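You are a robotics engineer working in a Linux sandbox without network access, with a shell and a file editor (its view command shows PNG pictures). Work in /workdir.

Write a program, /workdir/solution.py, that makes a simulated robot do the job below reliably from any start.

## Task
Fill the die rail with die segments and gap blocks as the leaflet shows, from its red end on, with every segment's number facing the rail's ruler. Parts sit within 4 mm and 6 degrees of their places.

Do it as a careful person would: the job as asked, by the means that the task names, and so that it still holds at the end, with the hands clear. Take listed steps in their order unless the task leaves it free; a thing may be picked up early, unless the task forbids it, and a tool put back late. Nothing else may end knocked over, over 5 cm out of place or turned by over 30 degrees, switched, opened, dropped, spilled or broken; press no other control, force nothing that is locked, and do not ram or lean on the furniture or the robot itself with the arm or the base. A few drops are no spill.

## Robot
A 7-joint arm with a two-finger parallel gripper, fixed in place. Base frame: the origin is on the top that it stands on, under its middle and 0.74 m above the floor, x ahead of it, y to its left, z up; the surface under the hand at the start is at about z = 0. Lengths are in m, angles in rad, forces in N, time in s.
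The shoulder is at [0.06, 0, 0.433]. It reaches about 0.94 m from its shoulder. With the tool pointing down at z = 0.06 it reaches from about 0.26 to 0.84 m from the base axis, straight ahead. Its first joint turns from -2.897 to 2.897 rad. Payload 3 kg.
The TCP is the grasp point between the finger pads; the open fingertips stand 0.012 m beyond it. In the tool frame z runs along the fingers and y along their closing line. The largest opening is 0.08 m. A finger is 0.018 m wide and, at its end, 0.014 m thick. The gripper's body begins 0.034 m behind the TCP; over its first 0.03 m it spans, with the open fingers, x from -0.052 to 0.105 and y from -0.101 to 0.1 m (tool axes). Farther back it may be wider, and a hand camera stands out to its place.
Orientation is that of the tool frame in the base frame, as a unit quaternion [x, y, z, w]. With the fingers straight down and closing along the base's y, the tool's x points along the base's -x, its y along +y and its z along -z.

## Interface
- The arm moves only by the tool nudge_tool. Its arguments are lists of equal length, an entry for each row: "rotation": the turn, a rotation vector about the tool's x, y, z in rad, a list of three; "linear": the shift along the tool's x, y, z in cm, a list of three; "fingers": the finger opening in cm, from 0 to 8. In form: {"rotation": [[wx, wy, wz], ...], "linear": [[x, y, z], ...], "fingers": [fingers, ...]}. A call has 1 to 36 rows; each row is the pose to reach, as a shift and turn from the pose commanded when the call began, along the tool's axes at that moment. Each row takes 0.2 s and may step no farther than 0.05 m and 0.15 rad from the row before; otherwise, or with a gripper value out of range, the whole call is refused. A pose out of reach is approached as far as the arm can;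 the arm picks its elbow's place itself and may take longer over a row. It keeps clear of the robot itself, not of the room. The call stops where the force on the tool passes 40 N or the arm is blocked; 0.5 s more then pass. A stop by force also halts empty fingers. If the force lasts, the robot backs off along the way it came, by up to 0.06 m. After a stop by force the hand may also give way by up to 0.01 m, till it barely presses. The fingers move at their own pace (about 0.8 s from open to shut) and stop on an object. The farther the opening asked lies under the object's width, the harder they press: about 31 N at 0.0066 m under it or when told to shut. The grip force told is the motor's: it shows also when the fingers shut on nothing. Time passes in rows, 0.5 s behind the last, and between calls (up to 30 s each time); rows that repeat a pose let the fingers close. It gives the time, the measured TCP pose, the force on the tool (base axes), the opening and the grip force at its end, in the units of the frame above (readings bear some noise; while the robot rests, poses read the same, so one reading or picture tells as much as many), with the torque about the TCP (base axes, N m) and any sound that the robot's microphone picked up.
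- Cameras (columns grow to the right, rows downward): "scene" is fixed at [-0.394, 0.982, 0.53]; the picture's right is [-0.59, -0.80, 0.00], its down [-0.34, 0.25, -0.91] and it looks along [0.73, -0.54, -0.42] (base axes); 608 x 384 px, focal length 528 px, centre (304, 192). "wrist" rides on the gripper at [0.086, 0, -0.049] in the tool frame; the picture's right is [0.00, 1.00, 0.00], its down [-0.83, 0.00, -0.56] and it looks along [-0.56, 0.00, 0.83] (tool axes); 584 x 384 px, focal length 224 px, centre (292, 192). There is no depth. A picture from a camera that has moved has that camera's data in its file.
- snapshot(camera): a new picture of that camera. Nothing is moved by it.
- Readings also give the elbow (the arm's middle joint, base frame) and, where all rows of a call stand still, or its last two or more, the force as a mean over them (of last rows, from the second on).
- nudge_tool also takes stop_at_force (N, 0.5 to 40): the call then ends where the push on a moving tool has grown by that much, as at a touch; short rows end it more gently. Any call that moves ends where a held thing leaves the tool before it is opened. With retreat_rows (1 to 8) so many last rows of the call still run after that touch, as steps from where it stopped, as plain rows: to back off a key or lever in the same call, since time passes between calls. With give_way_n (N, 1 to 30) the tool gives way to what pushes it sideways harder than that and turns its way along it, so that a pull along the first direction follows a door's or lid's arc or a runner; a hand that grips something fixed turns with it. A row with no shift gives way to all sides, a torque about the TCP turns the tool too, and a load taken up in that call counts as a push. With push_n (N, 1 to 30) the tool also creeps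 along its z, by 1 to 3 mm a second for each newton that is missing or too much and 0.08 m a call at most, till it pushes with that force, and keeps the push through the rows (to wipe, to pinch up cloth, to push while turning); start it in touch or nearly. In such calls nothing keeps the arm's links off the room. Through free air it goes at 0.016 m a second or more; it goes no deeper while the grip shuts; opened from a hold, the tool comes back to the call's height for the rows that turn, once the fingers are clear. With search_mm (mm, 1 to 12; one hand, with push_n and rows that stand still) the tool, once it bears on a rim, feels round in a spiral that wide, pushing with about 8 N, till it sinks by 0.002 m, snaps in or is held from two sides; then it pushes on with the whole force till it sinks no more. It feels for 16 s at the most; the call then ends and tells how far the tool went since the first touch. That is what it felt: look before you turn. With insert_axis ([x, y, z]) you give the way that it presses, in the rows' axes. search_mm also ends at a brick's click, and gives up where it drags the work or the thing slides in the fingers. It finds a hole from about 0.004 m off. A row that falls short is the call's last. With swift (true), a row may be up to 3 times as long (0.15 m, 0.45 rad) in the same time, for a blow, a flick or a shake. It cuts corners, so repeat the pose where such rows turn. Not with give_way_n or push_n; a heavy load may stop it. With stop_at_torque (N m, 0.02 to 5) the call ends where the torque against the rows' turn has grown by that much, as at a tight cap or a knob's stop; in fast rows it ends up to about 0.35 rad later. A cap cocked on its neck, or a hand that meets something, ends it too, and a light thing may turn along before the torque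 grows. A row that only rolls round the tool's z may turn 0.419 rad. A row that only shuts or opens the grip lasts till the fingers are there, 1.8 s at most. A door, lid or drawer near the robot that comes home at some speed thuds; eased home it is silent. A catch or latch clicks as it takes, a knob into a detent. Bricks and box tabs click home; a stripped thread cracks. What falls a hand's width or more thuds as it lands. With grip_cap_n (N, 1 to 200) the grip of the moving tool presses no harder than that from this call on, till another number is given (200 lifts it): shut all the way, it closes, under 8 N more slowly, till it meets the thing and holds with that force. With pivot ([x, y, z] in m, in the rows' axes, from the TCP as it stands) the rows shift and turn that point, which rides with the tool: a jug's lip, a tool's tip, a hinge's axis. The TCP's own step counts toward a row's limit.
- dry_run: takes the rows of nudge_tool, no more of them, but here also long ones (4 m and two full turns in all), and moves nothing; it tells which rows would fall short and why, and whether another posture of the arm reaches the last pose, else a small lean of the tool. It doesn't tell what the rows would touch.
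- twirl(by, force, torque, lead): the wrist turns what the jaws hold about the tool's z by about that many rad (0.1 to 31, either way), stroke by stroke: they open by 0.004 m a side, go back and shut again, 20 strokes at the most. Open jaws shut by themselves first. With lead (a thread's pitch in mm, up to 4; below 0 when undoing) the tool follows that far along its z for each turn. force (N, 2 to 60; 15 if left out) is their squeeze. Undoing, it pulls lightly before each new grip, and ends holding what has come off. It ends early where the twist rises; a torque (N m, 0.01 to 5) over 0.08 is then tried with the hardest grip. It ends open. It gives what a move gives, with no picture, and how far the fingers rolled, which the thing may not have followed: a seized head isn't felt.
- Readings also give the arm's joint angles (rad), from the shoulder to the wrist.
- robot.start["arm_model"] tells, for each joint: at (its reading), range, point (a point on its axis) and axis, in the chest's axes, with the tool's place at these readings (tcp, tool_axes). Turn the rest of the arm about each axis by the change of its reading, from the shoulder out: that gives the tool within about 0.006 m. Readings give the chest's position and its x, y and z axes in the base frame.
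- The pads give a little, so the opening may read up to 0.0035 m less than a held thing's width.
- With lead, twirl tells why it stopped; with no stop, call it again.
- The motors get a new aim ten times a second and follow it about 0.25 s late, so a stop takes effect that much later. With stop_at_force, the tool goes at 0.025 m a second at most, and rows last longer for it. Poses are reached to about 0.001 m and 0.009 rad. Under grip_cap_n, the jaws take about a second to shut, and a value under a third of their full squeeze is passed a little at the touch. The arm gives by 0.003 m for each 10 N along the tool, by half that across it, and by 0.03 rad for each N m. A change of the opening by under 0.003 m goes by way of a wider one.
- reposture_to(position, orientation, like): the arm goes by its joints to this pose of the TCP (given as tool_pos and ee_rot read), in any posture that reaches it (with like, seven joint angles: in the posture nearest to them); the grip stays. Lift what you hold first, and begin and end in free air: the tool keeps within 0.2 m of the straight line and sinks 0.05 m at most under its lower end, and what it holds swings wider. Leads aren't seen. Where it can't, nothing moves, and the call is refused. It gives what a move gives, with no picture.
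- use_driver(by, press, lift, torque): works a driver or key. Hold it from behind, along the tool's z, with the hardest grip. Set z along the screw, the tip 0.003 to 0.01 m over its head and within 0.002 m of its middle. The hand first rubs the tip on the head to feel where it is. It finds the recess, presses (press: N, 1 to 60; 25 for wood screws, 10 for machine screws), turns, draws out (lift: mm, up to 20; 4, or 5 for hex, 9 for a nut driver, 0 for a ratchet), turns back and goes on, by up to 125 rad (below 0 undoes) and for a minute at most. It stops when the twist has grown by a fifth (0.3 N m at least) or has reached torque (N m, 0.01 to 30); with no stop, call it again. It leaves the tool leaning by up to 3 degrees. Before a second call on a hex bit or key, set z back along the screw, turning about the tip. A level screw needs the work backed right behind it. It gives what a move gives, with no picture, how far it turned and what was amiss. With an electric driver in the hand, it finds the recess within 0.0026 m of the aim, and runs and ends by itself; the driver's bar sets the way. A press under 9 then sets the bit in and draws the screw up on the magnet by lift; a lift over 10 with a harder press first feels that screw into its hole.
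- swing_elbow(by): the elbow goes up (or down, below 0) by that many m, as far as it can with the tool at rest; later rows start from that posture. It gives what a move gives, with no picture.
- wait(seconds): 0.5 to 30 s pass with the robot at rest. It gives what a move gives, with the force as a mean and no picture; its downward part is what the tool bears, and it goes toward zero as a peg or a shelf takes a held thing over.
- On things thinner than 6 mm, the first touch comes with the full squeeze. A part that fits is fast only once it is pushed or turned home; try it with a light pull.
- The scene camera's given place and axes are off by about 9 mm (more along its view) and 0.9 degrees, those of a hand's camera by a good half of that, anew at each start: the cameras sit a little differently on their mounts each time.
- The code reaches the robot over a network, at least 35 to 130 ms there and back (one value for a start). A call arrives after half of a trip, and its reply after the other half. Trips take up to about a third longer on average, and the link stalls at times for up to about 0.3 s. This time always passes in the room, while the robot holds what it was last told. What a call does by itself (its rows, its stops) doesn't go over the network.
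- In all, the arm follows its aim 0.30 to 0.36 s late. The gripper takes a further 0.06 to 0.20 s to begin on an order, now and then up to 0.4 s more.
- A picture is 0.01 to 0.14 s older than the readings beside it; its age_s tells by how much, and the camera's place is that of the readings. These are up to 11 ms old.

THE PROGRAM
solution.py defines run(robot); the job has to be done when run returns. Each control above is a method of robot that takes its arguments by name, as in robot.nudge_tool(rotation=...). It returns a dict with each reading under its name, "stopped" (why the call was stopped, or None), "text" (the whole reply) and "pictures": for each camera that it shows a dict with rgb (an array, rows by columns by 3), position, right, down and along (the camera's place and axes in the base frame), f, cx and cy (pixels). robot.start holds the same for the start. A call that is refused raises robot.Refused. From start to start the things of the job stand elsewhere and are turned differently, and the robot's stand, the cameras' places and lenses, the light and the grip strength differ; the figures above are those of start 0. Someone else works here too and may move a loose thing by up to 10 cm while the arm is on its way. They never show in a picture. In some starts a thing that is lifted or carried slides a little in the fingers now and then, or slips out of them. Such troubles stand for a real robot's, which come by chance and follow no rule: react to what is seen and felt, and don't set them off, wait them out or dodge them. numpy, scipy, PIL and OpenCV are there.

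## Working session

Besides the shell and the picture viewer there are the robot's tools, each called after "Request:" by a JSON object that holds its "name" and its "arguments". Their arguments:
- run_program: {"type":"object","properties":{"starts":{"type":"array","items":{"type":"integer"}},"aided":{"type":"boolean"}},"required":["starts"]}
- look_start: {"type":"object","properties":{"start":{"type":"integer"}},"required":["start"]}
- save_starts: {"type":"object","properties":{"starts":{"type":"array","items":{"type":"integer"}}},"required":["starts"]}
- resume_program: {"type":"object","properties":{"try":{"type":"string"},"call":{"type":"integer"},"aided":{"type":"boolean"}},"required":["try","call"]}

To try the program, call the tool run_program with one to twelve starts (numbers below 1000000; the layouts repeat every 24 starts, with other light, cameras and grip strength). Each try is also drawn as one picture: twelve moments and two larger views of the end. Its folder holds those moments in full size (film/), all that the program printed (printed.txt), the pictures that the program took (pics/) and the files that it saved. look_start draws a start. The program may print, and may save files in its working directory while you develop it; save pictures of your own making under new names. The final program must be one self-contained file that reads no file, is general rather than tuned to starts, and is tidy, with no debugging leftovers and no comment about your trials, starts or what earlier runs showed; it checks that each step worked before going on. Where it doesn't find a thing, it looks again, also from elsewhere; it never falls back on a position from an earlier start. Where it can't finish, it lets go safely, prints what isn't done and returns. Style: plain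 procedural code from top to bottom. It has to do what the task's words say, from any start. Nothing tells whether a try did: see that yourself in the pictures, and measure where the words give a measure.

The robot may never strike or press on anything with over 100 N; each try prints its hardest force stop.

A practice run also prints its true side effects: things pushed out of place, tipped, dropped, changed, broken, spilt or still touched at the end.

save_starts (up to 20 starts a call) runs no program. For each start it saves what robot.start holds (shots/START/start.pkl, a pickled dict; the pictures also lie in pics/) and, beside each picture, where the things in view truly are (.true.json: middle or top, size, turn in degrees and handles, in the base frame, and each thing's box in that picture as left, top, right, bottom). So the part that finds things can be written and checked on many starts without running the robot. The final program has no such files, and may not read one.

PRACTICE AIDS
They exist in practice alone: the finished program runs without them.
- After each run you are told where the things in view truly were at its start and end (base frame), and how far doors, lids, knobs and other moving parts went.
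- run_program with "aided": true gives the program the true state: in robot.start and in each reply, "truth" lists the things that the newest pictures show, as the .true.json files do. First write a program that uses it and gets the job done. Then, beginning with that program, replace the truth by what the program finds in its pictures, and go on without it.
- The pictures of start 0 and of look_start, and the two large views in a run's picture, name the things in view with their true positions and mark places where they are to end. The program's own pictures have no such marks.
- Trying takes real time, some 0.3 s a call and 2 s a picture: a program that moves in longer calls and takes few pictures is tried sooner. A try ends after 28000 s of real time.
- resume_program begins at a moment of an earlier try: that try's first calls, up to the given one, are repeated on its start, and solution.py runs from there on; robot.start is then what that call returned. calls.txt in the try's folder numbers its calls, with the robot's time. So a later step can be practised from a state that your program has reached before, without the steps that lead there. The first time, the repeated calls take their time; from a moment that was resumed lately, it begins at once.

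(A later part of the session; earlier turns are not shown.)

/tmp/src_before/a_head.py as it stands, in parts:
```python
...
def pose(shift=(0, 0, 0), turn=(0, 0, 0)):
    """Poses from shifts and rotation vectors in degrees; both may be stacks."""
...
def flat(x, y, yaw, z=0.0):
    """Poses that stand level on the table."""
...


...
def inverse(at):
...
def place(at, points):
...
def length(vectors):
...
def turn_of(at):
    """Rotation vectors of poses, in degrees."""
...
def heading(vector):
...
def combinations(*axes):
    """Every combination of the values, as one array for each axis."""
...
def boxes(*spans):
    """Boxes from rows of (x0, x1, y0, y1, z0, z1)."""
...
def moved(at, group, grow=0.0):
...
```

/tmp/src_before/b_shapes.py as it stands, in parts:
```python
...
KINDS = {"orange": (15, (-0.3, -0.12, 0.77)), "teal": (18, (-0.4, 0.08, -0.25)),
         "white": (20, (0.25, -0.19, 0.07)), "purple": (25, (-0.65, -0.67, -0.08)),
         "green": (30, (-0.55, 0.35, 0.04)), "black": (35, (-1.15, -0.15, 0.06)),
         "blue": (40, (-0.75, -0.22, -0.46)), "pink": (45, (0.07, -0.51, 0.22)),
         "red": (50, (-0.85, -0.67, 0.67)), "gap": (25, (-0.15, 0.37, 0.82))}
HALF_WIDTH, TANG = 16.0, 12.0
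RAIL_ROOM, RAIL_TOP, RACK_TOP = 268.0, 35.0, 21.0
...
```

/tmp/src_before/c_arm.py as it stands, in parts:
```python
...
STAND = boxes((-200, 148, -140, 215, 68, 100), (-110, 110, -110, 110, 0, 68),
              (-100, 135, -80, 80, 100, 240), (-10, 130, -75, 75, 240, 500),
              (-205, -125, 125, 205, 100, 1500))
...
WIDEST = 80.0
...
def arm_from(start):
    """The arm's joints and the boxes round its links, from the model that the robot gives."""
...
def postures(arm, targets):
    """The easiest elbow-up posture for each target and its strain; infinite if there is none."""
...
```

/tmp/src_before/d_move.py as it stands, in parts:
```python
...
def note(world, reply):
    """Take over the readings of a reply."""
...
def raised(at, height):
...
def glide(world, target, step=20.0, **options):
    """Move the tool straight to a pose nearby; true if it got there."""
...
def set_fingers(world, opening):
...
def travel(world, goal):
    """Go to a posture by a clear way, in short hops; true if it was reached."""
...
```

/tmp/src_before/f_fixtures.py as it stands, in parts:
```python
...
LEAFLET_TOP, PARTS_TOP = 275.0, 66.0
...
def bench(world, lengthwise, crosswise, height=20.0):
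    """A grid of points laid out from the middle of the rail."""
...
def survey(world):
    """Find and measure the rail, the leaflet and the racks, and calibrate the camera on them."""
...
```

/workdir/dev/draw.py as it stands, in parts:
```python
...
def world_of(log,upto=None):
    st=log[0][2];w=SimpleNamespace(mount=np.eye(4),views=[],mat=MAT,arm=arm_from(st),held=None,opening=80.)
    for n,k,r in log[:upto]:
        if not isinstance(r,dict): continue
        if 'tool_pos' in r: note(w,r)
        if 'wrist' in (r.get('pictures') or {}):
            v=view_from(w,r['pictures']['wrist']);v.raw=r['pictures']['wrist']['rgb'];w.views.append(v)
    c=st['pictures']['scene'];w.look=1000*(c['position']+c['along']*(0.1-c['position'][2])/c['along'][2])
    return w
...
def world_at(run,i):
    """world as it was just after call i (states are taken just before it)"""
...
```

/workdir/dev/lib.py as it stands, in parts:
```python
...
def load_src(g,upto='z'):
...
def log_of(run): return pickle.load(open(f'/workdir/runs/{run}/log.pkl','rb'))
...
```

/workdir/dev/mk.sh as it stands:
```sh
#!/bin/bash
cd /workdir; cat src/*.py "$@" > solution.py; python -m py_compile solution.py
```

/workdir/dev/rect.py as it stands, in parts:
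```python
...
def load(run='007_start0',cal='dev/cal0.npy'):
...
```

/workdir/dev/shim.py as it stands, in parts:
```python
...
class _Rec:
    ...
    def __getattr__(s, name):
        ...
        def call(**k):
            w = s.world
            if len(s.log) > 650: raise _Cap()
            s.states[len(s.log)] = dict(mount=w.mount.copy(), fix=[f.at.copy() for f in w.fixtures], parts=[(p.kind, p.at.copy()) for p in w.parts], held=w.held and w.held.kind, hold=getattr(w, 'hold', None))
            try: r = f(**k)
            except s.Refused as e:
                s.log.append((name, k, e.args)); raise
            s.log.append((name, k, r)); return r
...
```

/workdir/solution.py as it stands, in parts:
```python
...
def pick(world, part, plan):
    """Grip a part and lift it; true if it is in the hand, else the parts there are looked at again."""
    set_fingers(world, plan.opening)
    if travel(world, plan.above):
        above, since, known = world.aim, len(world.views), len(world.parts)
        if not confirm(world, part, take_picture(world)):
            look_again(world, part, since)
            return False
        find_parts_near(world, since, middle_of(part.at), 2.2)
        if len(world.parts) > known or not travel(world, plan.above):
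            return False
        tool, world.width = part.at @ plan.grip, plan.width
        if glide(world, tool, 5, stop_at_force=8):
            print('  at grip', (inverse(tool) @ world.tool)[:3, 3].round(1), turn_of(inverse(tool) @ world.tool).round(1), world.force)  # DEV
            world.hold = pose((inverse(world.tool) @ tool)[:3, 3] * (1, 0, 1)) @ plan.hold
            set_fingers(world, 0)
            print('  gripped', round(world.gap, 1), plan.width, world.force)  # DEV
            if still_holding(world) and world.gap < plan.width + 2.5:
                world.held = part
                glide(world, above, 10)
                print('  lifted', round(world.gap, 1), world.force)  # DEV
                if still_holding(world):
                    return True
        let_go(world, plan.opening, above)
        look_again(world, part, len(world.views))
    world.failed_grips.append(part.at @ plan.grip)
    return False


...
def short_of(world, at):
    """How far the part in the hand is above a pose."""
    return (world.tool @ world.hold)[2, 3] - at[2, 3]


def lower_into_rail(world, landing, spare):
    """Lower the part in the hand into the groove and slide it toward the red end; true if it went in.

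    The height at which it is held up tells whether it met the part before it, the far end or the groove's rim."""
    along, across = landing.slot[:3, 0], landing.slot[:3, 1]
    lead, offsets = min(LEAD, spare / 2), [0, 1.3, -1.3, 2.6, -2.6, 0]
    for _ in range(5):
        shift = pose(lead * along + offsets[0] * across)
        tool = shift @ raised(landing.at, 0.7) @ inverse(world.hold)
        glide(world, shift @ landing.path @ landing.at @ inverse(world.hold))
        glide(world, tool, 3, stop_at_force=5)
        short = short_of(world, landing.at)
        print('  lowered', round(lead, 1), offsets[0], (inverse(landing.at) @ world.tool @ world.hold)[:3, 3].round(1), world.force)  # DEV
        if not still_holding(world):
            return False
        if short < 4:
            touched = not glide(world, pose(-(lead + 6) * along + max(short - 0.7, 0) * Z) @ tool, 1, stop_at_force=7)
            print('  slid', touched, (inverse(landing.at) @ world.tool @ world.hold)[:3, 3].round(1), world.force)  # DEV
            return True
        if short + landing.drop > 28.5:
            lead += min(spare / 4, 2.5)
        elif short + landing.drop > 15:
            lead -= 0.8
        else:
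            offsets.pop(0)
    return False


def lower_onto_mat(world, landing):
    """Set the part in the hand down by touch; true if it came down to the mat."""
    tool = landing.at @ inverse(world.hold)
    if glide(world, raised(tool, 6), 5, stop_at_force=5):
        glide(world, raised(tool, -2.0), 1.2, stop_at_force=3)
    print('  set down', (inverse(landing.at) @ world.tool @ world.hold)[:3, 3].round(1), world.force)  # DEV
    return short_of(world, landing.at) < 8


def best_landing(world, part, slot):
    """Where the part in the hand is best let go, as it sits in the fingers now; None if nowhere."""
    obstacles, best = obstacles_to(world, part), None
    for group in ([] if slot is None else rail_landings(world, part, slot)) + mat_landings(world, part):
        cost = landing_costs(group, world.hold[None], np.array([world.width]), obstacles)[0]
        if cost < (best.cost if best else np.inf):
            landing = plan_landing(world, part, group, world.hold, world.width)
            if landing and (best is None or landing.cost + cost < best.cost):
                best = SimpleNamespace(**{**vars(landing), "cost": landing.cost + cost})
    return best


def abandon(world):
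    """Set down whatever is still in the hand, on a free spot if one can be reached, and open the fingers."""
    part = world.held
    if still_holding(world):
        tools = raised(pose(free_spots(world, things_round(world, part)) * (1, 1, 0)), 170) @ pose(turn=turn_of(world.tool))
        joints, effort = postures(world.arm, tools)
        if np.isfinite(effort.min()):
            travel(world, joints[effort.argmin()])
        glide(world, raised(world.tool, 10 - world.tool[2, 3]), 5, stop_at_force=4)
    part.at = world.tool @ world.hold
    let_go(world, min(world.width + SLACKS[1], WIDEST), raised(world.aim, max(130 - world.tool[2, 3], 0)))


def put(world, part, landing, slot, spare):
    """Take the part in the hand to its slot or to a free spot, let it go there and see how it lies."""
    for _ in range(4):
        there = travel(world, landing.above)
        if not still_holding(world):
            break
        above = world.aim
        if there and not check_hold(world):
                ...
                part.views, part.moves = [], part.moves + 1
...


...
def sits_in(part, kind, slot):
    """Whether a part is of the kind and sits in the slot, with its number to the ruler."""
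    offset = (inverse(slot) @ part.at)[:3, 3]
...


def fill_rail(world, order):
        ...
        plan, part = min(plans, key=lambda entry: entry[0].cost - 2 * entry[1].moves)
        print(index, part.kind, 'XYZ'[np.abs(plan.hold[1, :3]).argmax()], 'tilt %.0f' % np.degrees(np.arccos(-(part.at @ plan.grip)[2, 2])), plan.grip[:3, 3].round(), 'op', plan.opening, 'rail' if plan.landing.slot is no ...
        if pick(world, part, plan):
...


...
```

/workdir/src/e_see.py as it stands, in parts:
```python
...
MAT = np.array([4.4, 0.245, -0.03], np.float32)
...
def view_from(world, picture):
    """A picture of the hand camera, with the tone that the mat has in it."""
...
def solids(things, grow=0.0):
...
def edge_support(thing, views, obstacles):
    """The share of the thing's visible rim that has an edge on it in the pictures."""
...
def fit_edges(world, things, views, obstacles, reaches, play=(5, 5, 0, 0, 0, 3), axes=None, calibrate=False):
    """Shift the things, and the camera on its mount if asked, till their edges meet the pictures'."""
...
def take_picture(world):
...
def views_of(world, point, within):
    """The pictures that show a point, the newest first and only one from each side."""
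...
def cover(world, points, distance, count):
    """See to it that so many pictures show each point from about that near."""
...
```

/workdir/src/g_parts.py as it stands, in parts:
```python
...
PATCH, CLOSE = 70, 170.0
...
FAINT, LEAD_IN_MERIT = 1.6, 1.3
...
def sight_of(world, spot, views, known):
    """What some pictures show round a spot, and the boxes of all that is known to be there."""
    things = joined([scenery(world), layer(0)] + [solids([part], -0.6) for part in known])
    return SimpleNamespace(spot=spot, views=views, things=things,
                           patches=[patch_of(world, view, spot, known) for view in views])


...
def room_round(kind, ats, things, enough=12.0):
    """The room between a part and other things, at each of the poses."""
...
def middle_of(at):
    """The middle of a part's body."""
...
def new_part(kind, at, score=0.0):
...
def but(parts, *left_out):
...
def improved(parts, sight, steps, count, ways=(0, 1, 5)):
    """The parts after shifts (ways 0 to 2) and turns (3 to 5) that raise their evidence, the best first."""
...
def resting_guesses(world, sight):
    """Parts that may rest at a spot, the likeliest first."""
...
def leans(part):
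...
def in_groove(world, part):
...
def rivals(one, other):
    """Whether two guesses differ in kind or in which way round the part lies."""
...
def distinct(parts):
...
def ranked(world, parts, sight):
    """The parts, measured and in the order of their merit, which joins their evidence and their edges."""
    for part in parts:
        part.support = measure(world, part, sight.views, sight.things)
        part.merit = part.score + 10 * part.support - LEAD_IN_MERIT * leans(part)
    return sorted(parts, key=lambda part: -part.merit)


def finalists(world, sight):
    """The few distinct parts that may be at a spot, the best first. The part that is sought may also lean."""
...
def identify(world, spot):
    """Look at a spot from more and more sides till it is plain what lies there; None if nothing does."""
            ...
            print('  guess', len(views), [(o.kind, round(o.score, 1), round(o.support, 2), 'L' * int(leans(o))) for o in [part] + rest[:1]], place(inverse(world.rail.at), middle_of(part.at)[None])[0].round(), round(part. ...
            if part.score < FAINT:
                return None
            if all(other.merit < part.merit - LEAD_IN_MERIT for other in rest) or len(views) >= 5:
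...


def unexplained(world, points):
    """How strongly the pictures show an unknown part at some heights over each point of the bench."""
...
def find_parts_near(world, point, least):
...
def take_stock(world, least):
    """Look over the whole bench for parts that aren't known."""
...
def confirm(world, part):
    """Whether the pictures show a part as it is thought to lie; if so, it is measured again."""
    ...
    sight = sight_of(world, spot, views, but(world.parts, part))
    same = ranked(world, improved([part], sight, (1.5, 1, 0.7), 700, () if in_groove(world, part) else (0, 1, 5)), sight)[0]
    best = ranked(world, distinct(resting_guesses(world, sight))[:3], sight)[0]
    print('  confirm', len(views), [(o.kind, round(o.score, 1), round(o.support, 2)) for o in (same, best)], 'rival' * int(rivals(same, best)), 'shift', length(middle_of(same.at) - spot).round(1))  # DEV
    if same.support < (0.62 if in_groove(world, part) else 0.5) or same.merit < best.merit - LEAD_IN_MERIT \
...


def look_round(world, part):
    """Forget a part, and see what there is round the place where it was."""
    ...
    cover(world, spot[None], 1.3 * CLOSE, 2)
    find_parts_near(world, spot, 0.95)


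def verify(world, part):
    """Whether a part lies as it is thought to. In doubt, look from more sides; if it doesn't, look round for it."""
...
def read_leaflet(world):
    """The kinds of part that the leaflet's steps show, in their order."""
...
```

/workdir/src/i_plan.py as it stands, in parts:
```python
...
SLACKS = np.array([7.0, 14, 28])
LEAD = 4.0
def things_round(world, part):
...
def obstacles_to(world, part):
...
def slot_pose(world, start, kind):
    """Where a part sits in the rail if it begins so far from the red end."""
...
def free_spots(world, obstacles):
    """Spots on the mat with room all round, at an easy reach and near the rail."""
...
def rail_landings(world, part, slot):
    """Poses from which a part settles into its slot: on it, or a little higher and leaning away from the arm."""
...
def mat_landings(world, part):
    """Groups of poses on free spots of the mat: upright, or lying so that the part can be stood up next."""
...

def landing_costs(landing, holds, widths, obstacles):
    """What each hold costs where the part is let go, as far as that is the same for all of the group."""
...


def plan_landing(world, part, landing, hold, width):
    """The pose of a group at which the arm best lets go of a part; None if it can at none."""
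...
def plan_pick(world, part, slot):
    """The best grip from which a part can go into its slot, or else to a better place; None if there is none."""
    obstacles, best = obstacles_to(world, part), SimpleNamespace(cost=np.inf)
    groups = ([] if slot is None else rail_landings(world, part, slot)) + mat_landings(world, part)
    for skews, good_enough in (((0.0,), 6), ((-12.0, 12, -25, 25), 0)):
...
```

```bash
cd /workdir && cat > src/j_work.py <<'EOF'


# ---------------------------------------------------------------- handling

def still_holding(world):
    return world.gap > world.width - 6


def let_go(world, opening, above):
    """Open the fingers and leave. The pictures so far no longer tell how things lie."""
    world.held, world.views = None, []
    set_fingers(world, min(opening, WIDEST))
    glide(world, above, 10)


def pick(world, part, plan):
    """Grip a part and lift it; true if it is in the hand, else the parts there are looked at again."""
    set_fingers(world, plan.opening)
    if travel(world, plan.above):
        world.views, known = [], len(world.parts)
        take_picture(world)
        if not verify(world, part):
            return False
        find_parts_near(world, middle_of(part.at), 2.2)
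        if len(world.parts) > known or not travel(world, plan.above):
            return False
        above, tool, world.width = world.aim, part.at @ plan.grip, plan.width
        if glide(world, tool, 5, stop_at_force=8):
            print('  at grip', (inverse(tool) @ world.tool)[:3, 3].round(1), turn_of(inverse(tool) @ world.tool).round(1), world.force)  # DEV
            world.hold = pose((inverse(world.tool) @ tool)[:3, 3] * (1, 0, 1)) @ plan.hold
            set_fingers(world, 0)
            print('  gripped', round(world.gap, 1), plan.width, world.force)  # DEV
            if still_holding(world) and world.gap < plan.width + 2.5:
                world.held = part
                glide(world, above, 10)
                print('  lifted', round(world.gap, 1), world.force)  # DEV
                if still_holding(world):
                    return True
        print('  pick failed', round(world.gap, 1))  # DEV
        let_go(world, plan.opening, above)
        look_round(world, part)
    world.failed_grips.append(part.at @ plan.grip)
    return False


def measure_hold(world):
    """How the part sits in the fingers, by a new picture; None if it can't be made out."""
    view, core = take_picture(world), world.held.shape.core
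    dx, dz, pitch = combinations((0.0, -6, 6), (0.0, 6, -6, 12), (0.0, -12, 12, -24, 24))
    best = None
    for slide in pose(np.column_stack([dx, 0 * dx, dz]), np.outer(pitch, Y)):
        guess = new_part(world.held.kind, world.tool @ slide @ world.hold)
        fit_edges(world, [guess], [view], moved(guess.at, core, -0.6), (8, 8, 6, 6, 4, 4, 3, 2, 1.5),
                  (4, 1, 4, 0.3, 6, 0.3), world.tool)
        guess.score = edge_support(guess, [view], moved(guess.at, core, -0.6)) + 0.08 * (best is None)
        if best is None or guess.score > best.score:
            best = guess
        if best.score > 0.78:
            break
    slide = inverse(world.tool) @ best.at @ inverse(world.hold)
    print('  in hand', slide[:3, 3].round(1), turn_of(slide).round(1), round(best.score, 2))  # DEV
    return pose(slide[:3, 3] * (1, 0, 1), turn_of(slide) * Y) @ world.hold if best.score > 0.55 else None


def short_of(world, at):
    """How far the part in the hand is above a pose."""
    return (world.tool @ world.hold)[2, 3] - at[2, 3]


def lower_into_rail(world, landing, spare):
    """Lower the part in the hand into the groove and slide it toward the red end; true if it went in.

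    The height at which it is held up tells whether it met the part before it, the far end or the groove's rim."""
    along, across = landing.slot[:3, 0], landing.slot[:3, 1]
    lead, offsets = min(LEAD, spare / 2), [0, 1.3, -1.3, 2.6, -2.6, 0]
    for _ in range(5):
        shift = pose(lead * along + offsets[0] * across)
        tool = shift @ raised(landing.at, 0.7) @ inverse(world.hold)
        glide(world, shift @ landing.path @ landing.at @ inverse(world.hold))
        glide(world, tool, 3, stop_at_force=5)
        if still_holding(world) and 4 < short_of(world, landing.at) < TANG - 1 - landing.drop:
            print('  throat', (inverse(landing.at) @ world.tool @ world.hold)[:3, 3].round(1), world.force)  # DEV
            glide(world, tool, 1.5, stop_at_force=10)
        short = short_of(world, landing.at)
        print('  lowered', round(lead, 1), offsets[0], (inverse(landing.at) @ world.tool @ world.hold)[:3, 3].round(1), world.force)  # DEV
        if not still_holding(world):
            return False
        if short < 4:
            touched = not glide(world, pose(-(lead + 6) * along + max(short - 0.7, 0) * Z) @ tool, 1, stop_at_force=7)
            print('  slid', touched, (inverse(landing.at) @ world.tool @ world.hold)[:3, 3].round(1), world.force)  # DEV
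            return True
        if short + landing.drop > 28.5:
            lead += min(spare / 4, 2.5)
        elif short + landing.drop > 15:
            lead -= 0.8
        else:
            offsets.pop(0)
    return False


def lower_onto_mat(world, landing):
    """Set the part in the hand down by touch; true if it came down to the mat."""
    tool = landing.at @ inverse(world.hold)
    if glide(world, raised(tool, 6), 5, stop_at_force=5):
        glide(world, raised(tool, -2.0), 1.2, stop_at_force=3)
    print('  set down', (inverse(landing.at) @ world.tool @ world.hold)[:3, 3].round(1), world.force)  # DEV
    return short_of(world, landing.at) < 8


def best_landing(world, part, slot):
    """Where the part in the hand is best let go, as it sits in the fingers now; None if nowhere."""
    obstacles, best = obstacles_to(world, part), None
    for group in landings_for(world, part, slot):
        cost = landing_costs(group, world.hold[None], np.array([world.width]), obstacles)[0]
        if cost < (best.cost if best else np.inf):
            landing = plan_landing(world, part, group, world.hold, world.width)
            if landing and (best is None or landing.cost + cost < best.cost):
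                best = landing
                best.cost += cost
    return best


def abandon(world):
    """Set down whatever is still in the hand, on a free spot if one can be reached, and open the fingers."""
    part = world.held
    if still_holding(world):
        spots = free_spots(world, things_round(world, part)) * (1, 1, 0) + 170 * Z
        joints, effort = postures(world.arm, pose(spots, turn_of(world.tool)))
        if np.isfinite(effort.min()):
            travel(world, joints[effort.argmin()])
    if still_holding(world):
        glide(world, raised(world.tool, 10 - world.tool[2, 3]), 5, stop_at_force=4)
    part.at = world.tool @ world.hold
    let_go(world, world.width + SLACKS[0], raised(world.aim, max(130 - world.tool[2, 3], 0)))


def put(world, part, landing, slot, spare):
    """Take the part in the hand to its slot or to a free spot, let it go there and see how it lies."""
    for _ in range(4):
        there = travel(world, landing.above)
        hold = measure_hold(world) if still_holding(world) else None
        if hold is None:
            break
        if length(place(hold, part.shape.corners) - place(world.hold, part.shape.corners)).max() > 2.5:
            world.hold = hold
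        elif there:
            above = world.aim
            if lower_onto_mat(world, landing) if landing.slot is None else lower_into_rail(world, landing, spare):
                part.at, part.views, part.moves = settled(landing), [], part.moves + 1
                let_go(world, world.width + SLACKS[0], above)
                take_picture(world)
                verify(world, part)
                return
            if not still_holding(world):
                break
            glide(world, above, 10)
            slot = None
        landing = best_landing(world, part, slot)
        if landing is None:
            break
    print('  abandon', round(world.gap, 1))  # DEV
    abandon(world)
    look_round(world, part)


def settled(landing):
    """The pose that a part takes when it is let go."""
    if landing.slot is None:
        return landing.at
    return landing.slot @ flat(0, 0, 0.0 if landing.at[:3, 0] @ landing.slot[:3, 0] > 0 else 180.0)


# ---------------------------------------------------------------- the job

def sits_in(part, kind, slot):
    """Whether a part is of the kind and sits in the slot, with its number to the ruler."""
    offset = (inverse(slot) @ part.at)[:3, 3]
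    turns = flat(0, 0, np.array([0.0, 180] if kind == "gap" else [0.0]))
    return (part.kind == kind and (np.abs(offset) < (3.8, 2.5, 2.5)).all()
            and length(turn_of(inverse(slot) @ part.at @ turns)).min() < 6)


def seated_parts(world, order, slots):
    """The parts that sit in their slots, from the red end on as far as none is lacking."""
    seated = []
    for kind, slot in zip(order, slots):
        found = [part for part in world.parts if sits_in(part, kind, slot)]
        if not found:
            break
        seated.append(found[0])
    return seated


def next_move(world, kind, slot, loose):
    """The part to move next, the plan for it and the slot if it is meant for that; None if none can be moved.

    What lies in the slot's way goes first. If a part can't be gripped, its neighbours make room."""
    half = KINDS[kind][0] / 2
    space = moved(slot, boxes((2 - half, half + LEAD + 2, -HALF_WIDTH, HALF_WIDTH, 0, 150)))
    in_way = [part for part in loose if room_round(part.kind, part.at[None], space)[0] < 0]
    first = in_way or [part for part in loose if part.kind == kind]
    near = [part for part in but(loose, *first) if room_round(part.kind, part.at[None], solids(first), 70)[0] < 70]
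    for parts in (first, near):
        moves = []
        for part in parts:
            goal = slot if part.kind == kind and not but(in_way, part) else None
            plan = plan_pick(world, part, goal)
            if plan:
                moves.append((plan.cost + (-2 if parts is first else 5) * part.moves, part, plan, goal))
        if moves:
            return min(moves, key=lambda move: move[0])[1:]
    return None


def fill_rail(world, order):
    """Move parts till new pictures show all of them in their slots."""
    starts = np.cumsum([0] + [KINDS[kind][0] for kind in order])
    slots = [slot_pose(world, start, kind) for start, kind in zip(starts, order)]
    searches = [0.95, 0.95, 0.7, 0.5]
    for _ in range(60):
        seated, world.views = seated_parts(world, order, slots), []
        world.floor = max([PARTS_TOP] + [place(part.at, part.shape.corners)[:, 2].max() for part in world.parts])
        if len(seated) == len(order):
            print('inspect')  # DEV
            cover(world, bench(world, (-90, 0, 90), 0, 50), CLOSE, 2)
            if all(verify(world, part) for part in seated) and len(seated_parts(world, order, slots)) == len(order):
                return
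            continue
        index, world.sought = len(seated), order[len(seated)]
        world.undone = "placing " + ", ".join(order[index:])
        loose = [part for part in but(world.parts, *seated) if part.kind in order]
        found = any(part.kind == world.sought for part in loose)
        move = found and next_move(world, world.sought, slots[index], loose)
        if move:
            part, plan, slot = move
            print(index, part.kind, 'XYZ'[np.abs(plan.hold[1, :3]).argmax()], 'tilt %.0f' % np.degrees(np.arccos(-(part.at @ plan.grip)[2, 2])), plan.grip[:3, 3].round(), 'op', plan.opening, 'rail' if plan.landing.slot is not None else 'mat', plan.landing.drop, 'cost %.1f' % plan.cost, 'call', len(world.robot.log))  # DEV
            if pick(world, part, plan):
                put(world, part, plan.landing, slot, RAIL_ROOM - starts[index + 1])
        elif searches:
            print('restock', found)  # DEV
            world.parts = world.parts if len(searches) > 3 and not found else seated
            take_stock(world, searches.pop(0))
        else:
            raise RuntimeError(f"the {world.sought} part can't be {'gripped' if found else 'found'}")
    raise RuntimeError("the parts don't stay in their places")


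def run(robot):
    world = SimpleNamespace(robot=robot, arm=arm_from(robot.start), held=None, opening=WIDEST, mount=np.eye(4),
                            views=[], mat=MAT, walls=STAND, floor=LEAFLET_TOP, fixtures=[], parts=[],
                            failed_grips=[], sought=None, undone="filling the rail")
    robot.world = world  # DEV
    note(world, robot.start)
    world.aim, home = world.tool, world.joints
    world.camera = inverse(world.tool) @ view_from(world, robot.start["pictures"]["wrist"]).given
    try:
        survey(world)
        print('survey', len(world.views), world.mount[:3, 3].round(1), turn_of(world.mount).round(2))  # DEV
        order = read_leaflet(world)
        take_stock(world, 0.95)
        print('stock', len(world.views), [part.kind for part in world.parts])  # DEV
        fill_rail(world, order)
        print("The rail is filled:", ", ".join(order))
    except (RuntimeError, robot.Refused) as reason:
        print(f"Not done: {world.undone}, as {reason}")
        if world.held is not None:
            abandon(world)
    travel(world, home)
EOF
python - <<'EOF'
def sub(f, a, b, n=1):
    s = open(f).read()
    assert s.count(a) == n, (f, a, s.count(a))
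    open(f, 'w').write(s.replace(a, b))
f='/workdir/src/i_plan.py'
sub(f,'''def landing_costs(''','''def landings_for(world, part, slot):
    return ([] if slot is None else rail_landings(world, part, slot)) + mat_landings(world, part)


def landing_costs(''')
sub(f,'groups = ([] if slot is None else rail_landings(world, part, slot)) + mat_landings(world, part)','groups = landings_for(world, part, slot)')
EOF
cat > dev/t_conf.py <<'EOF'
import sys;sys.path.insert(0,'dev')
from lib import *
load_src(globals());exec(open('dev/draw.py').read())
import io,contextlib
def conf(w,p,at=None):
    old=p.at;p.at=old if at is None else at;p.views=[]
    b=io.StringIO()
    with contextlib.redirect_stdout(b): r=confirm(w,p)
    p.at=old;return r,b.getvalue().strip()
for run in sys.argv[1:]:
    log=log_of(run);S=pickle.load(open(f'runs/{run}/states.pkl','rb'));n=[0,0,0,0];t=time.time()
    for i in S:
        if log[i][0]=='snapshot' and not S[i]['held'] and S[i]['parts'] and i+1 in S and i>75:
            w=world_at(run,i);w.views=w.views[-1:];w.sought=None
            p=min(w.parts,key=lambda p:length(middle_of(p.at)-w.tool[:3,3]));
            if w.gap>79 or length(middle_of(p.at)-w.tool[:3,3])>110: continue
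            n[0]+=1;r,s=conf(w,p);tag=(i,p.kind,round(p.at[2,3]),round(p.at[2,2],1))
            if not r: n[1]+=1;print(' false no',tag,s)
            if p.kind!='gap':
                r,s=conf(w,p,p.at@flat(0,0,180.))
                if r: n[2]+=1;print(' flip passes',tag,s)
            r,s=conf(w,p,raised(p.at,9) if in_groove(w,p) else pose((5,4,0))@p.at)
            if r: n[3]+=1;print(' shift passes',tag,s)
    print(run,n,'%.0f s'%(time.time()-t))
EOF
export OMP_NUM_THREADS=1 OPENBLAS_NUM_THREADS=1; (python dev/t_conf.py 017_start99 017_start102 > /tmp/o1 2>&1 & python dev/t_conf.py 017_start103 017_start114 >/tmp/o2 2>&1; wait); cat /tmp/o1 /tmp/o2
```

```text
 flip passes (233, 'purple', 23, np.float64(1.0)) confirm 1 [('purple', np.float64(0.4), np.float64(0.78)), ('purple', np.float64(0.9), np.float64(0.83))] rival shift 0.2
 flip passes (279, 'white', 23, np.float64(1.0)) confirm 1 [('white', np.float64(-0.1), np.float64(0.72)), ('orange', np.float64(0.3), np.float64(0.77))] rival shift 0.9
 shift passes (279, 'white', 23, np.float64(1.0)) confirm 1 [('white', np.float64(-0.1), np.float64(0.75)), ('orange', np.float64(0.2), np.float64(0.72))] rival shift 2.8
 flip passes (302, 'black', 42, np.float64(-1.0)) confirm 1 [('black', np.float64(5.3), np.float64(0.78)), ('black', np.float64(6.6), np.float64(0.77))] rival shift 1.0
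017_start99 [27, 0, 3, 1] 141 s
 flip passes (119, 'white', 23, np.float64(1.0)) confirm 1 [('white', np.float64(0.2), np.float64(0.68)), ('green', np.float64(0.7), np.float64(0.45))] rival shift 0.8
 false no (154, 'blue', 0, np.float64(1.0)) confirm 1 [('blue', np.float64(-8.8), np.float64(0.0)), ('orange', np.float64(-2.7), np.float64(0.08))] rival shift 0.3
 false no (316, 'blue', 16, np.float64(0.0)) confirm 1 [('blue', np.float64(6.6), np.float64(0.5)), ('blue', np.float64(6.6), np.float64(0.55))]  shift 1.4
017_start102 [32, 2, 1, 0] 178 s
 false no (152, 'white', 0, np.float64(1.0)) confirm 1 [('white', np.float64(4.0), np.float64(0.51)), ('white', np.float64(5.2), np.float64(0.68))] rival shift 0.5
 flip passes (262, 'green', 23, np.float64(1.0)) confirm 1 [('green', np.float64(1.9), np.float64(0.84)), ('green', np.float64(2.7), np.float64(0.6))] rival shift 0.8
 flip passes (312, 'purple', 23, np.float64(1.0)) confirm 1 [('purple', np.float64(0.7), np.float64(0.73)), ('teal', np.float64(1.3), np.float64(0.79))] rival shift 0.4
 shift passes (315, 'black', 0, np.float64(1.0)) confirm 1 [('black', np.float64(6.2), np.float64(0.5)), ('blue', np.float64(8.3), np.float64(0.39))] rival shift 2.7
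 false no (327, 'black', 23, np.float64(1.0)) confirm: no view
017_start103 [25, 2, 2, 1] 99 s
 false no (212, 'purple', 0, np.float64(1.0)) confirm 1 [('purple', np.float64(-5.1), np.float64(0.04)), ('teal', np.float64(-1.3), np.float64(0.12))] rival shift 2.9
 flip passes (247, 'purple', 0, np.float64(1.0)) confirm 1 [('purple', np.float64(5.7), np.float64(0.74)), ('purple', np.float64(6.2), np.float64(0.81))] rival shift 2.1
017_start114 [23, 1, 1, 0] 92 s
```

```bash
cd /workdir && python - <<'EOF'
def sub(f, a, b, n=1):
    s = open(f).read()
    assert s.count(a) == n, (f, a, s.count(a))
    open(f, 'w').write(s.replace(a, b))
f='/workdir/src/g_parts.py'
sub(f,'''    same = ranked(world, improved([part], sight, (1.5, 1, 0.7), 700, () if in_groove(world, part) else (0, 1, 5)), sight)[0]
    best = ranked(world, distinct(resting_guesses(world, sight))[:3], sight)[0]
''','''    same, turned = (improved([new_part(part.kind, part.at @ turn)], sight, (1.5, 1, 0.7), 700,
                             () if in_groove(world, part) else (0, 1, 5))[0] for turn in pose(turn=[0 * Z, 180 * Z]))
    best = ranked(world, [same, turned] + distinct(resting_guesses(world, sight))[:3], sight)[0]
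''')
EOF
cat > dev/t_rail3.py <<'EOF'
import sys;sys.path.insert(0,'dev')
from lib import *
load_src(globals());exec(open('dev/draw.py').read())
np.set_printoptions(legacy='1.25')
for run in sys.argv[1:]:
    n=len(log_of(run))-1;w=world_at(run,n);w.sought=None
    k=[i for i,e in enumerate(w.log) if e[0]=='snapshot'];last=max(i for i,e in enumerate(w.log) if e[0]=='nudge_tool')
    w.views=w.views[-sum(i>last for i in k):];print(run,len(w.views))
    for p in list(w.parts):
        if p.at[2,3]<22: continue
        at=p.at;spot=middle_of(at);V=views_of(w,spot,2.3*CLOSE)[:4];s=sight_of(w,spot,V,but(w.parts,p))
        a,b=[ranked(w,improved([new_part(p.kind,at@t)],s,(1,),700,()),s)[0] for t in pose(turn=[0*Z,180*Z])]
        print(p.kind,[int(heading(place(inverse(w.rail.at),v.at[None,:3,3])[0]-place(inverse(w.rail.at),spot[None])[0])) for v in V],'flip margin %.1f (%.1f %.2f)'%(a.merit-b.merit,a.score-b.score,a.support-b.support),end=' ')
        r=confirm(w,p)
        if not r: print('   FAIL')
        w.parts,P=but(w.parts,p),w.parts
        x=place(inverse(w.rail.at),spot[None])[0,0]-134;xs,ys=x+np.arange(-18,19,6.),np.arange(-18,19,6.)
        print('      u',cv2.blur(unexplained(w,bench(w,xs,ys,0.)).reshape(len(xs),len(ys),-1),(3,3)).max((0,1)).round(1),end=' ');g=finalists(w,s)[0];print(g.kind,'BAD' if rivals(g,p) else 'ok',round(g.score,1));w.parts=P
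EOF
export OMP_NUM_THREADS=1 OPENBLAS_NUM_THREADS=1; (python dev/t_rail3.py 017_start99 017_start114 > /tmp/o1 2>&1 & python dev/t_rail3.py 017_start103 >/tmp/o2 2>&1; wait); cat /tmp/o1 /tmp/o2 | paste - - | sed 's/  */ /g'
```

```text
017_start99 4	red [-56, 9] flip margin 2.1 (1.1 0.10) confirm 2 [('red', 3.0, 0.89), ('red', 3.0, 0.89)] shift 0.9
 u [0.8 0.8 2.3 1.9] red ok 3.2	white [-79, 13] flip margin 1.5 (0.1 0.15) confirm 2 [('white', 0.8, 0.87), ('white', 0.9, 0.86)] shift 0.8
 u [0.2 0.3 0.3 0.8] white ok 0.9	gap [13, -96, 16] flip margin 0.0 (0.0 0.00) confirm 3 [('gap', 1.4, 0.85), ('gap', 1.5, 0.86)] shift 0.2
 u [0.8 1.7 2.6 2.1] gap ok 1.5	blue [16, -119, 27, 1] flip margin 1.8 (0.6 0.11) confirm 4 [('blue', 1.3, 0.87), ('blue', 1.7, 0.86)] shift 0.3
 u [0.8 0.6 0.4 1.4] blue ok 1.7	orange [19, -133, 52, 1] flip margin 1.9 (0.1 0.18) confirm 4 [('orange', 0.1, 0.87), ('orange', 0.1, 0.87)] shift 0.6
 u [0. 0. 0.3 0.5] orange ok 0.2	green [22, -141, 100, 1] flip margin 2.1 (0.4 0.17) confirm 4 [('green', 1.0, 0.89), ('green', 1.2, 0.9)] shift 0.5
 u [0.2 0. 1. 1. ] green ok 1.2	gap [29, -148, 1] flip margin 0.0 (0.0 0.00) confirm 3 [('gap', 0.5, 0.93), ('gap', 0.5, 0.93)] shift 0.3
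 u [0. 0. 2.1 0.7] gap ok 0.5	purple [39, -152, 2] flip margin 1.7 (0.2 0.15) confirm 3 [('purple', 0.4, 0.89), ('purple', 0.4, 0.89)] shift 0.4
 u [0. 0. 1.2 0.8] purple ok 0.6	black [60, -157, 2] flip margin 1.9 (0.3 0.16) confirm 3 [('black', 1.4, 0.89), ('black', 1.9, 0.89)] shift 0.6
 u [0. 0. 0.1 0.5] black ok 1.9	017_start114 5
blue [8, -63, -134, -1] flip margin 1.7 (0.5 0.12) confirm 4 [('blue', 2.7, 0.83), ('blue', 2.7, 0.83)] shift 0.4	 u [0.3 0.3 1.6 1.5] blue ok 3.2
red [-71, 0] flip margin 2.3 (1.0 0.13) confirm 2 [('red', 3.9, 0.79), ('red', 4.2, 0.8)] shift 0.6	 u [0.8 0.8 2.5 2.3] red ok 4.2
gap [-38, -116, 0] flip margin 0.1 (0.1 0.00) confirm 3 [('gap', 1.8, 0.93), ('gap', 1.8, 0.93)] shift 0.7	 u [1.4 1.7 2.7 1.8] gap ok 1.8
gap [15, -143, -154, 0] flip margin 0.0 (0.0 0.00) confirm 4 [('gap', 0.6, 0.87), ('gap', 0.6, 0.87)] shift 0.4	 u [1.1 1.4 2.5 1.3] gap ok 0.7
green [12, -125, -149, -14] flip margin 1.4 (0.3 0.11) confirm 4 [('green', 1.4, 0.78), ('green', 1.4, 0.78)] shift 0.8	 u [0.3 0.2 1.1 1. ] green ok 1.7
black [34, -159, -160, 0] flip margin 1.5 (0.2 0.13) confirm 4 [('black', 1.4, 0.8), ('black', 1.4, 0.8)] shift 0.7	 u [0.1 0.1 0.5 0.7] green BAD 1.5
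white [-100, 0] flip margin 1.3 (0.0 0.12) confirm 2 [('white', 1.0, 0.79), ('white', 1.0, 0.79)] shift 0.6	 u [0. 0. 1.3 0.9] white ok 1.0
orange [10, -99, -143, -2] flip margin 1.0 (0.1 0.09) confirm 4 [('orange', 0.5, 0.77), ('orange', 0.5, 0.77)] shift 0.5	 u [0. 0.1 0.4 0.6] orange ok 0.5
purple [21, -152, -157, 0] flip margin 1.5 (0.1 0.14) confirm 4 [('purple', 0.3, 0.8), ('purple', 0.3, 0.8)] shift 0.7	 u [0. 0. 0.5 0.6] purple ok 0.4
017_start103 4	purple [91, 159, 0] flip margin 1.7 (0.4 0.12) confirm 3 [('purple', 1.1, 0.82), ('purple', 1.1, 0.82)] shift 0.2
 u [0.8 0.2 1.5 1.1] purple ok 1.2	blue [41, 135, 1] flip margin 2.3 (0.7 0.16) confirm 3 [('blue', 2.8, 0.83), ('blue', 2.8, 0.83)] shift 0.3
 u [0.3 0. 1. 1.3] blue ok 2.8	gap [34, 116, 0] flip margin 0.0 (0.0 0.00) confirm 3 [('gap', 1.2, 0.93), ('gap', 1.2, 0.94)] shift 0.2
 u [0.8 1.1 2.6 1.9] gap ok 1.2	gap [75, 155, 0] flip margin -0.0 (-0.0 0.00) confirm 3 [('gap', 1.0, 0.91), ('gap', 1.1, 0.91)] shift 0.3
 u [0.8 1.7 2.5 1.7] gap ok 1.1	black [109, 162] flip margin 2.1 (0.5 0.17) confirm 2 [('black', 4.0, 0.79), ('black', 4.0, 0.79)] shift 0.4
 u [0.7 0.6 2.4 1.4] black ok 4.1	green [60, 150, 153, 0] flip margin 1.9 (0.4 0.15) confirm 4 [('green', 1.4, 0.8), ('green', 1.4, 0.8)] shift 0.6
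 u [0.4 0.5 1.3 1.1] green ok 1.5	orange [50, 145, 3] flip margin 1.5 (0.0 0.15) confirm 3 [('orange', 0.2, 0.77), ('orange', 0.2, 0.77)] shift 0.5
 u [0. 0. 0.3 0.4] orange ok 0.3	red [25, 67, 0] flip margin 2.8 (0.9 0.19) confirm 3 [('red', 2.6, 0.84), ('red', 2.7, 0.84)] shift 0.2
 u [0. 0. 1.5 1.6] red ok 2.7	white [30, 98, 0] flip margin 1.8 (0.2 0.16) confirm 3 [('white', 1.0, 0.88), ('white', 1.0, 0.88)] shift 0.2
 u [0. 0. 0.9 1.2] white ok 1.0	
```

```bash
cd /workdir && python - <<'EOF'
def sub(f, a, b, n=1):
    s = open(f).read()
    assert s.count(a) == n, (f, a, s.count(a))
    open(f, 'w').write(s.replace(a, b))
f='/workdir/src/g_parts.py'
sub(f,'''    """What some pictures show round a spot, and the boxes of all that is known to be there."""''','''    """What some pictures show round a spot, with the boxes of all that is known and the kinds found so far."""''')
sub(f,'''views=views, things=things,
''','''views=views, things=things, kinds=[part.kind for part in known],
''')
sub(f,'''    """The parts, measured and in the order of their merit, which joins their evidence and their edges."""''',
'''    """The parts, measured and in the order of their merit, which joins their evidence and their edges.

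    A part has less merit if it leans, or if its kind has been found elsewhere."""''')
sub(f,'''        part.merit = part.score + 10 * part.support - LEAD_IN_MERIT * leans(part)
''','''        part.merit = (part.score + 10 * part.support - LEAD_IN_MERIT * leans(part)
                      - (sight.kinds.count(part.kind) > (part.kind == "gap")))
''')
sub(f,'''            if part.score < FAINT:
''','''            if part.score < FAINT and not (in_groove(world, part) and part.support > 0.7):
''')
sub(f,'''    if same.support < (0.62 if in_groove(world, part) else 0.5) or same.merit < best.merit - LEAD_IN_MERIT \\
            or length(middle_of(same.at) - spot) > 3:
''','''    if (same.support < (0.62 if in_groove(world, part) else 0.48) or length(middle_of(same.at) - spot) > 3
            or same.merit < max(best.merit - LEAD_IN_MERIT, turned.merit - 0.5)):
''')
sub(f,'''    find_parts_near(world, spot, 0.95)
''','''    known = len(world.parts)
    find_parts_near(world, spot, 0.95)
    if len(world.parts) == known:
        world.parts += filter(None, [identify(world, spot)])
''')
EOF
cat > dev/chaos.py <<'EOF'


# ---- development only: lets go of the part on purpose, to practise the recovery
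_rng = None
def _drop(world, spread, low):
    t = pose((*_rng.uniform(-spread, spread, 2), 0)) @ world.aim
    glide(world, t, 20)
    w = world.opening
    print('  CHAOS drop', world.held.kind, place(inverse(world.rail.at), middle_of(world.tool @ world.hold)[None])[0].round(), 'call', len(world.robot.log))
    set_fingers(world, min(world.width + 10, 80)); world.robot.wait(seconds=0.5); set_fingers(world, w)
_put = put
def put(world, part, landing, slot, spare):
    global _rng
    if _rng is None: _rng = np.random.default_rng(int(abs(world.rail.at[0, 3]) * 1000)); world.drops = 0
    u = _rng.random()
    if world.drops < _DROPS and u < 0.7:
        world.drops += 1
        if u < 0.2: _drop(world, 30, 0)
        elif travel(world, landing.above): _drop(world, 30 if u < 0.6 else 1, 0)
        if not still_holding(world):
            abandon(world); look_round(world, part); return
    _put(world, part, landing, slot, spare)
_DROPS = 7
EOF
sed -i 's/len(s.log) > 650/len(s.log) > 900/' dev/shim.py; dev/mk.sh dev/shim.py dev/chaos.py; python -m pyflakes solution.py 2>&1 | head
```

```text
python3.13: No module named pyflakes
```

Request:
{"name": "run_program", "arguments": {"starts": [106,124,137,126], "aided": true}}

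```text
start 106: the program ran to its end; ended at 1501 s after 641 calls; force stops 0; side effects: none; picture: runs/018_start106/film.png
truly, at the start (base frame, m): red die segment middle [0.4, 0.449, 0.021], turned -123.0 degrees; white die segment middle [0.251, 0.049, 0.021], turned -105.0 degrees; gap block middle [0.152, 0.456, 0.015], turned -138.0 degrees; blue die segment middle [0.397, 0.238, 0.021], turned 61.0 degrees; orange die segment middle [0.25, 0.363, 0.016], turned 3.0 degrees; green die segment middle [0.321, 0.223, 0.021], turned -89.0 degrees; gap block middle [0.217, -0.163, 0.015], turned 142.0 degrees; purple die segment middle [0.424, 0.359, 0.021], turned -102.0 degrees; black die segment middle [0.457, -0.023, 0.021], turned -130.0 degrees; pink die segment middle [0.33, 0.49, 0.03], turned -90.0 degrees
truly, at the end (base frame, m): red die segment middle [0.215, 0.359, 0.043], turned -90.0 degrees; white die segment middle [0.215, 0.324, 0.043], turned -90.0 degrees; gap block middle [0.215, 0.192, 0.037], turned -90.0 degrees; blue die segment middle [0.215, 0.269, 0.043], turned -90.0 degrees; orange die segment middle [0.215, 0.242, 0.043], turned -90.0 degrees; green die segment middle [0.215, 0.219, 0.043], turned -90.0 degrees; gap block middle [0.215, 0.302, 0.037], turned 90.0 degrees; purple die segment middle [0.215, 0.167, 0.043], turned -90.0 degrees; black die segment middle [0.215, 0.136, 0.043], turned -90.0 degrees; pink die segment middle [0.33, 0.49, 0.03], turned -90.0 degrees
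confirm 2 [('black', 2.9, 0.84), ('black', 3.4, 0.87)]  shift 1.1
The rail is filled: red, white, gap, blue, orange, green, gap, purple, black
real 1620 s, cpu 315 s, calls 642

start 124: the program ran to its end; ended at 1631 s after 727 calls; force stops 0; side effects: none; picture: runs/018_start124/film.png
truly, at the start (base frame, m): red die segment middle [0.388, 0.456, 0.021], turned 80.0 degrees; white die segment middle [0.265, 0.233, 0.021], turned -126.0 degrees; gap block middle [0.275, 0.636, 0.016], turned 26.0 degrees; blue die segment middle [0.401, -0.044, 0.016], turned 32.0 degrees; orange die segment middle [0.414, 0.704, 0.021], turned -50.0 degrees; green die segment middle [0.279, 0.077, 0.021], turned -14.0 degrees; gap block middle [0.387, 0.065, 0.015], turned 168.0 degrees; purple die segment middle [0.252, 0.547, 0.021], turned -48.0 degrees; black die segment middle [0.329, 0.316, 0.021], turned 7.0 degrees; leaflet middle [0.554, 0.235, 0.133], turned -99.0 degrees; pink die segment middle [0.33, 0.54, 0.03], turned -90.0 degrees
truly, at the end (base frame, m): red die segment middle [0.215, 0.409, 0.043], turned -90.0 degrees; white die segment middle [0.215, 0.374, 0.043], turned -90.0 degrees; gap block middle [0.215, 0.241, 0.037], turned -90.0 degrees; blue die segment middle [0.215, 0.319, 0.043], turned -90.0 degrees; orange die segment middle [0.215, 0.291, 0.043], turned -90.0 degrees; green die segment middle [0.215, 0.269, 0.043], turned -90.0 degrees; gap block middle [0.215, 0.351, 0.037], turned -90.0 degrees; purple die segment middle [0.215, 0.216, 0.043], turned -90.0 degrees; black die segment middle [0.215, 0.186, 0.043], turned -90.0 degrees; leaflet middle [0.554, 0.235, 0.133], turned -99.0 degrees;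 pink die segment middle [0.33, 0.54, 0.03], turned -90.0 degrees
confirm 2 [('black', 3.3, 0.89), ('black', 3.3, 0.89)]  shift 0.6
The rail is filled: red, white, gap, blue, orange, green, gap, purple, black
real 1760 s, cpu 315 s, calls 728

start 137: the program ran to its end; ended at 1122 s after 505 calls; force stops 0; side effects: none; picture: runs/018_start137/film.png
truly, at the start (base frame, m): red die segment middle [0.28, 0.322, 0.016], turned 176.0 degrees; white die segment middle [0.417, -0.051, 0.021], turned -177.0 degrees; gap block middle [0.201, 0.754, 0.015], turned 78.0 degrees; blue die segment middle [0.388, 0.269, 0.021], turned -131.0 degrees; orange die segment middle [0.411, 0.685, 0.021], turned 27.0 degrees; green die segment middle [0.207, -0.05, 0.021], turned -6.0 degrees; gap block middle [0.264, 0.102, 0.016], turned -55.0 degrees; purple die segment middle [0.289, 0.367, 0.021], turned 93.0 degrees; black die segment middle [0.273, 0.206, 0.021], turned -123.0 degrees; leaflet middle [0.572, 0.434, 0.133], turned -93.0 degrees
truly, at the end (base frame, m): red die segment middle [0.215, 0.459, 0.043], turned -90.0 degrees; white die segment middle [0.215, 0.424, 0.043], turned -90.0 degrees; gap block middle [0.215, 0.401, 0.037], turned -90.0 degrees; blue die segment middle [0.215, 0.369, 0.043], turned -90.0 degrees; orange die segment middle [0.215, 0.341, 0.043], turned -90.0 degrees; green die segment middle [0.215, 0.319, 0.043], turned -90.0 degrees; gap block middle [0.215, 0.291, 0.037], turned -90.0 degrees; purple die segment middle [0.215, 0.266, 0.043], turned -90.0 degrees; black die segment middle [0.215, 0.236, 0.043], turned -90.0 degrees; leaflet middle [0.572, 0.434, 0.133], turned -93.0 degrees
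confirm 2 [('black', 2.7, 0.84), ('black', 2.7, 0.84)]  shift 0.8
The rail is filled: red, white, gap, blue, orange, green, gap, purple, black
real 1136 s, cpu 210 s, calls 506

start 126: the program ran to its end; ended at 1256 s after 532 calls; force stops 0; side effects: none; picture: runs/018_start126/film.png
truly, at the start (base frame, m): red die segment middle [0.177, 0.418, 0.021], turned 35.0 degrees; white die segment middle [0.179, 0.354, 0.021], turned -11.0 degrees; gap block middle [0.316, 0.402, 0.015], turned 78.0 degrees; blue die segment middle [0.339, 0.061, 0.021], turned -150.0 degrees; orange die segment middle [0.299, 0.68, 0.021], turned -3.0 degrees; green die segment middle [0.284, -0.031, 0.021], turned -51.0 degrees; gap block middle [0.309, 0.123, 0.015], turned -33.0 degrees; purple die segment middle [0.055, 0.663, 0.021], turned 7.0 degrees; black die segment middle [0.174, 0.516, 0.021], turned 138.0 degrees; leaflet middle [0.46, 0.351, 0.133], turned -93.0 degrees
truly, at the end (base frame, m): red die segment middle [0.115, 0.509, 0.043], turned -90.0 degrees; white die segment middle [0.115, 0.474, 0.043], turned -90.0 degrees; gap block middle [0.115, 0.342, 0.037], turned -90.0 degrees; blue die segment middle [0.115, 0.419, 0.043], turned -90.0 degrees; orange die segment middle [0.115, 0.392, 0.043], turned -90.0 degrees; green die segment middle [0.115, 0.369, 0.043], turned -90.0 degrees; gap block middle [0.115, 0.451, 0.037], turned -90.0 degrees; purple die segment middle [0.115, 0.317, 0.043], turned -90.0 degrees; black die segment middle [0.115, 0.286, 0.043], turned -90.0 degrees; leaflet middle [0.46, 0.351, 0.133], turned -93.0 degrees
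confirm 3 [('black', 3.2, 0.85), ('black', 3.2, 0.85)]  shift 0.2
The rail is filled: red, white, gap, blue, orange, green, gap, purple, black
real 1236 s, cpu 241 s, calls 533
```

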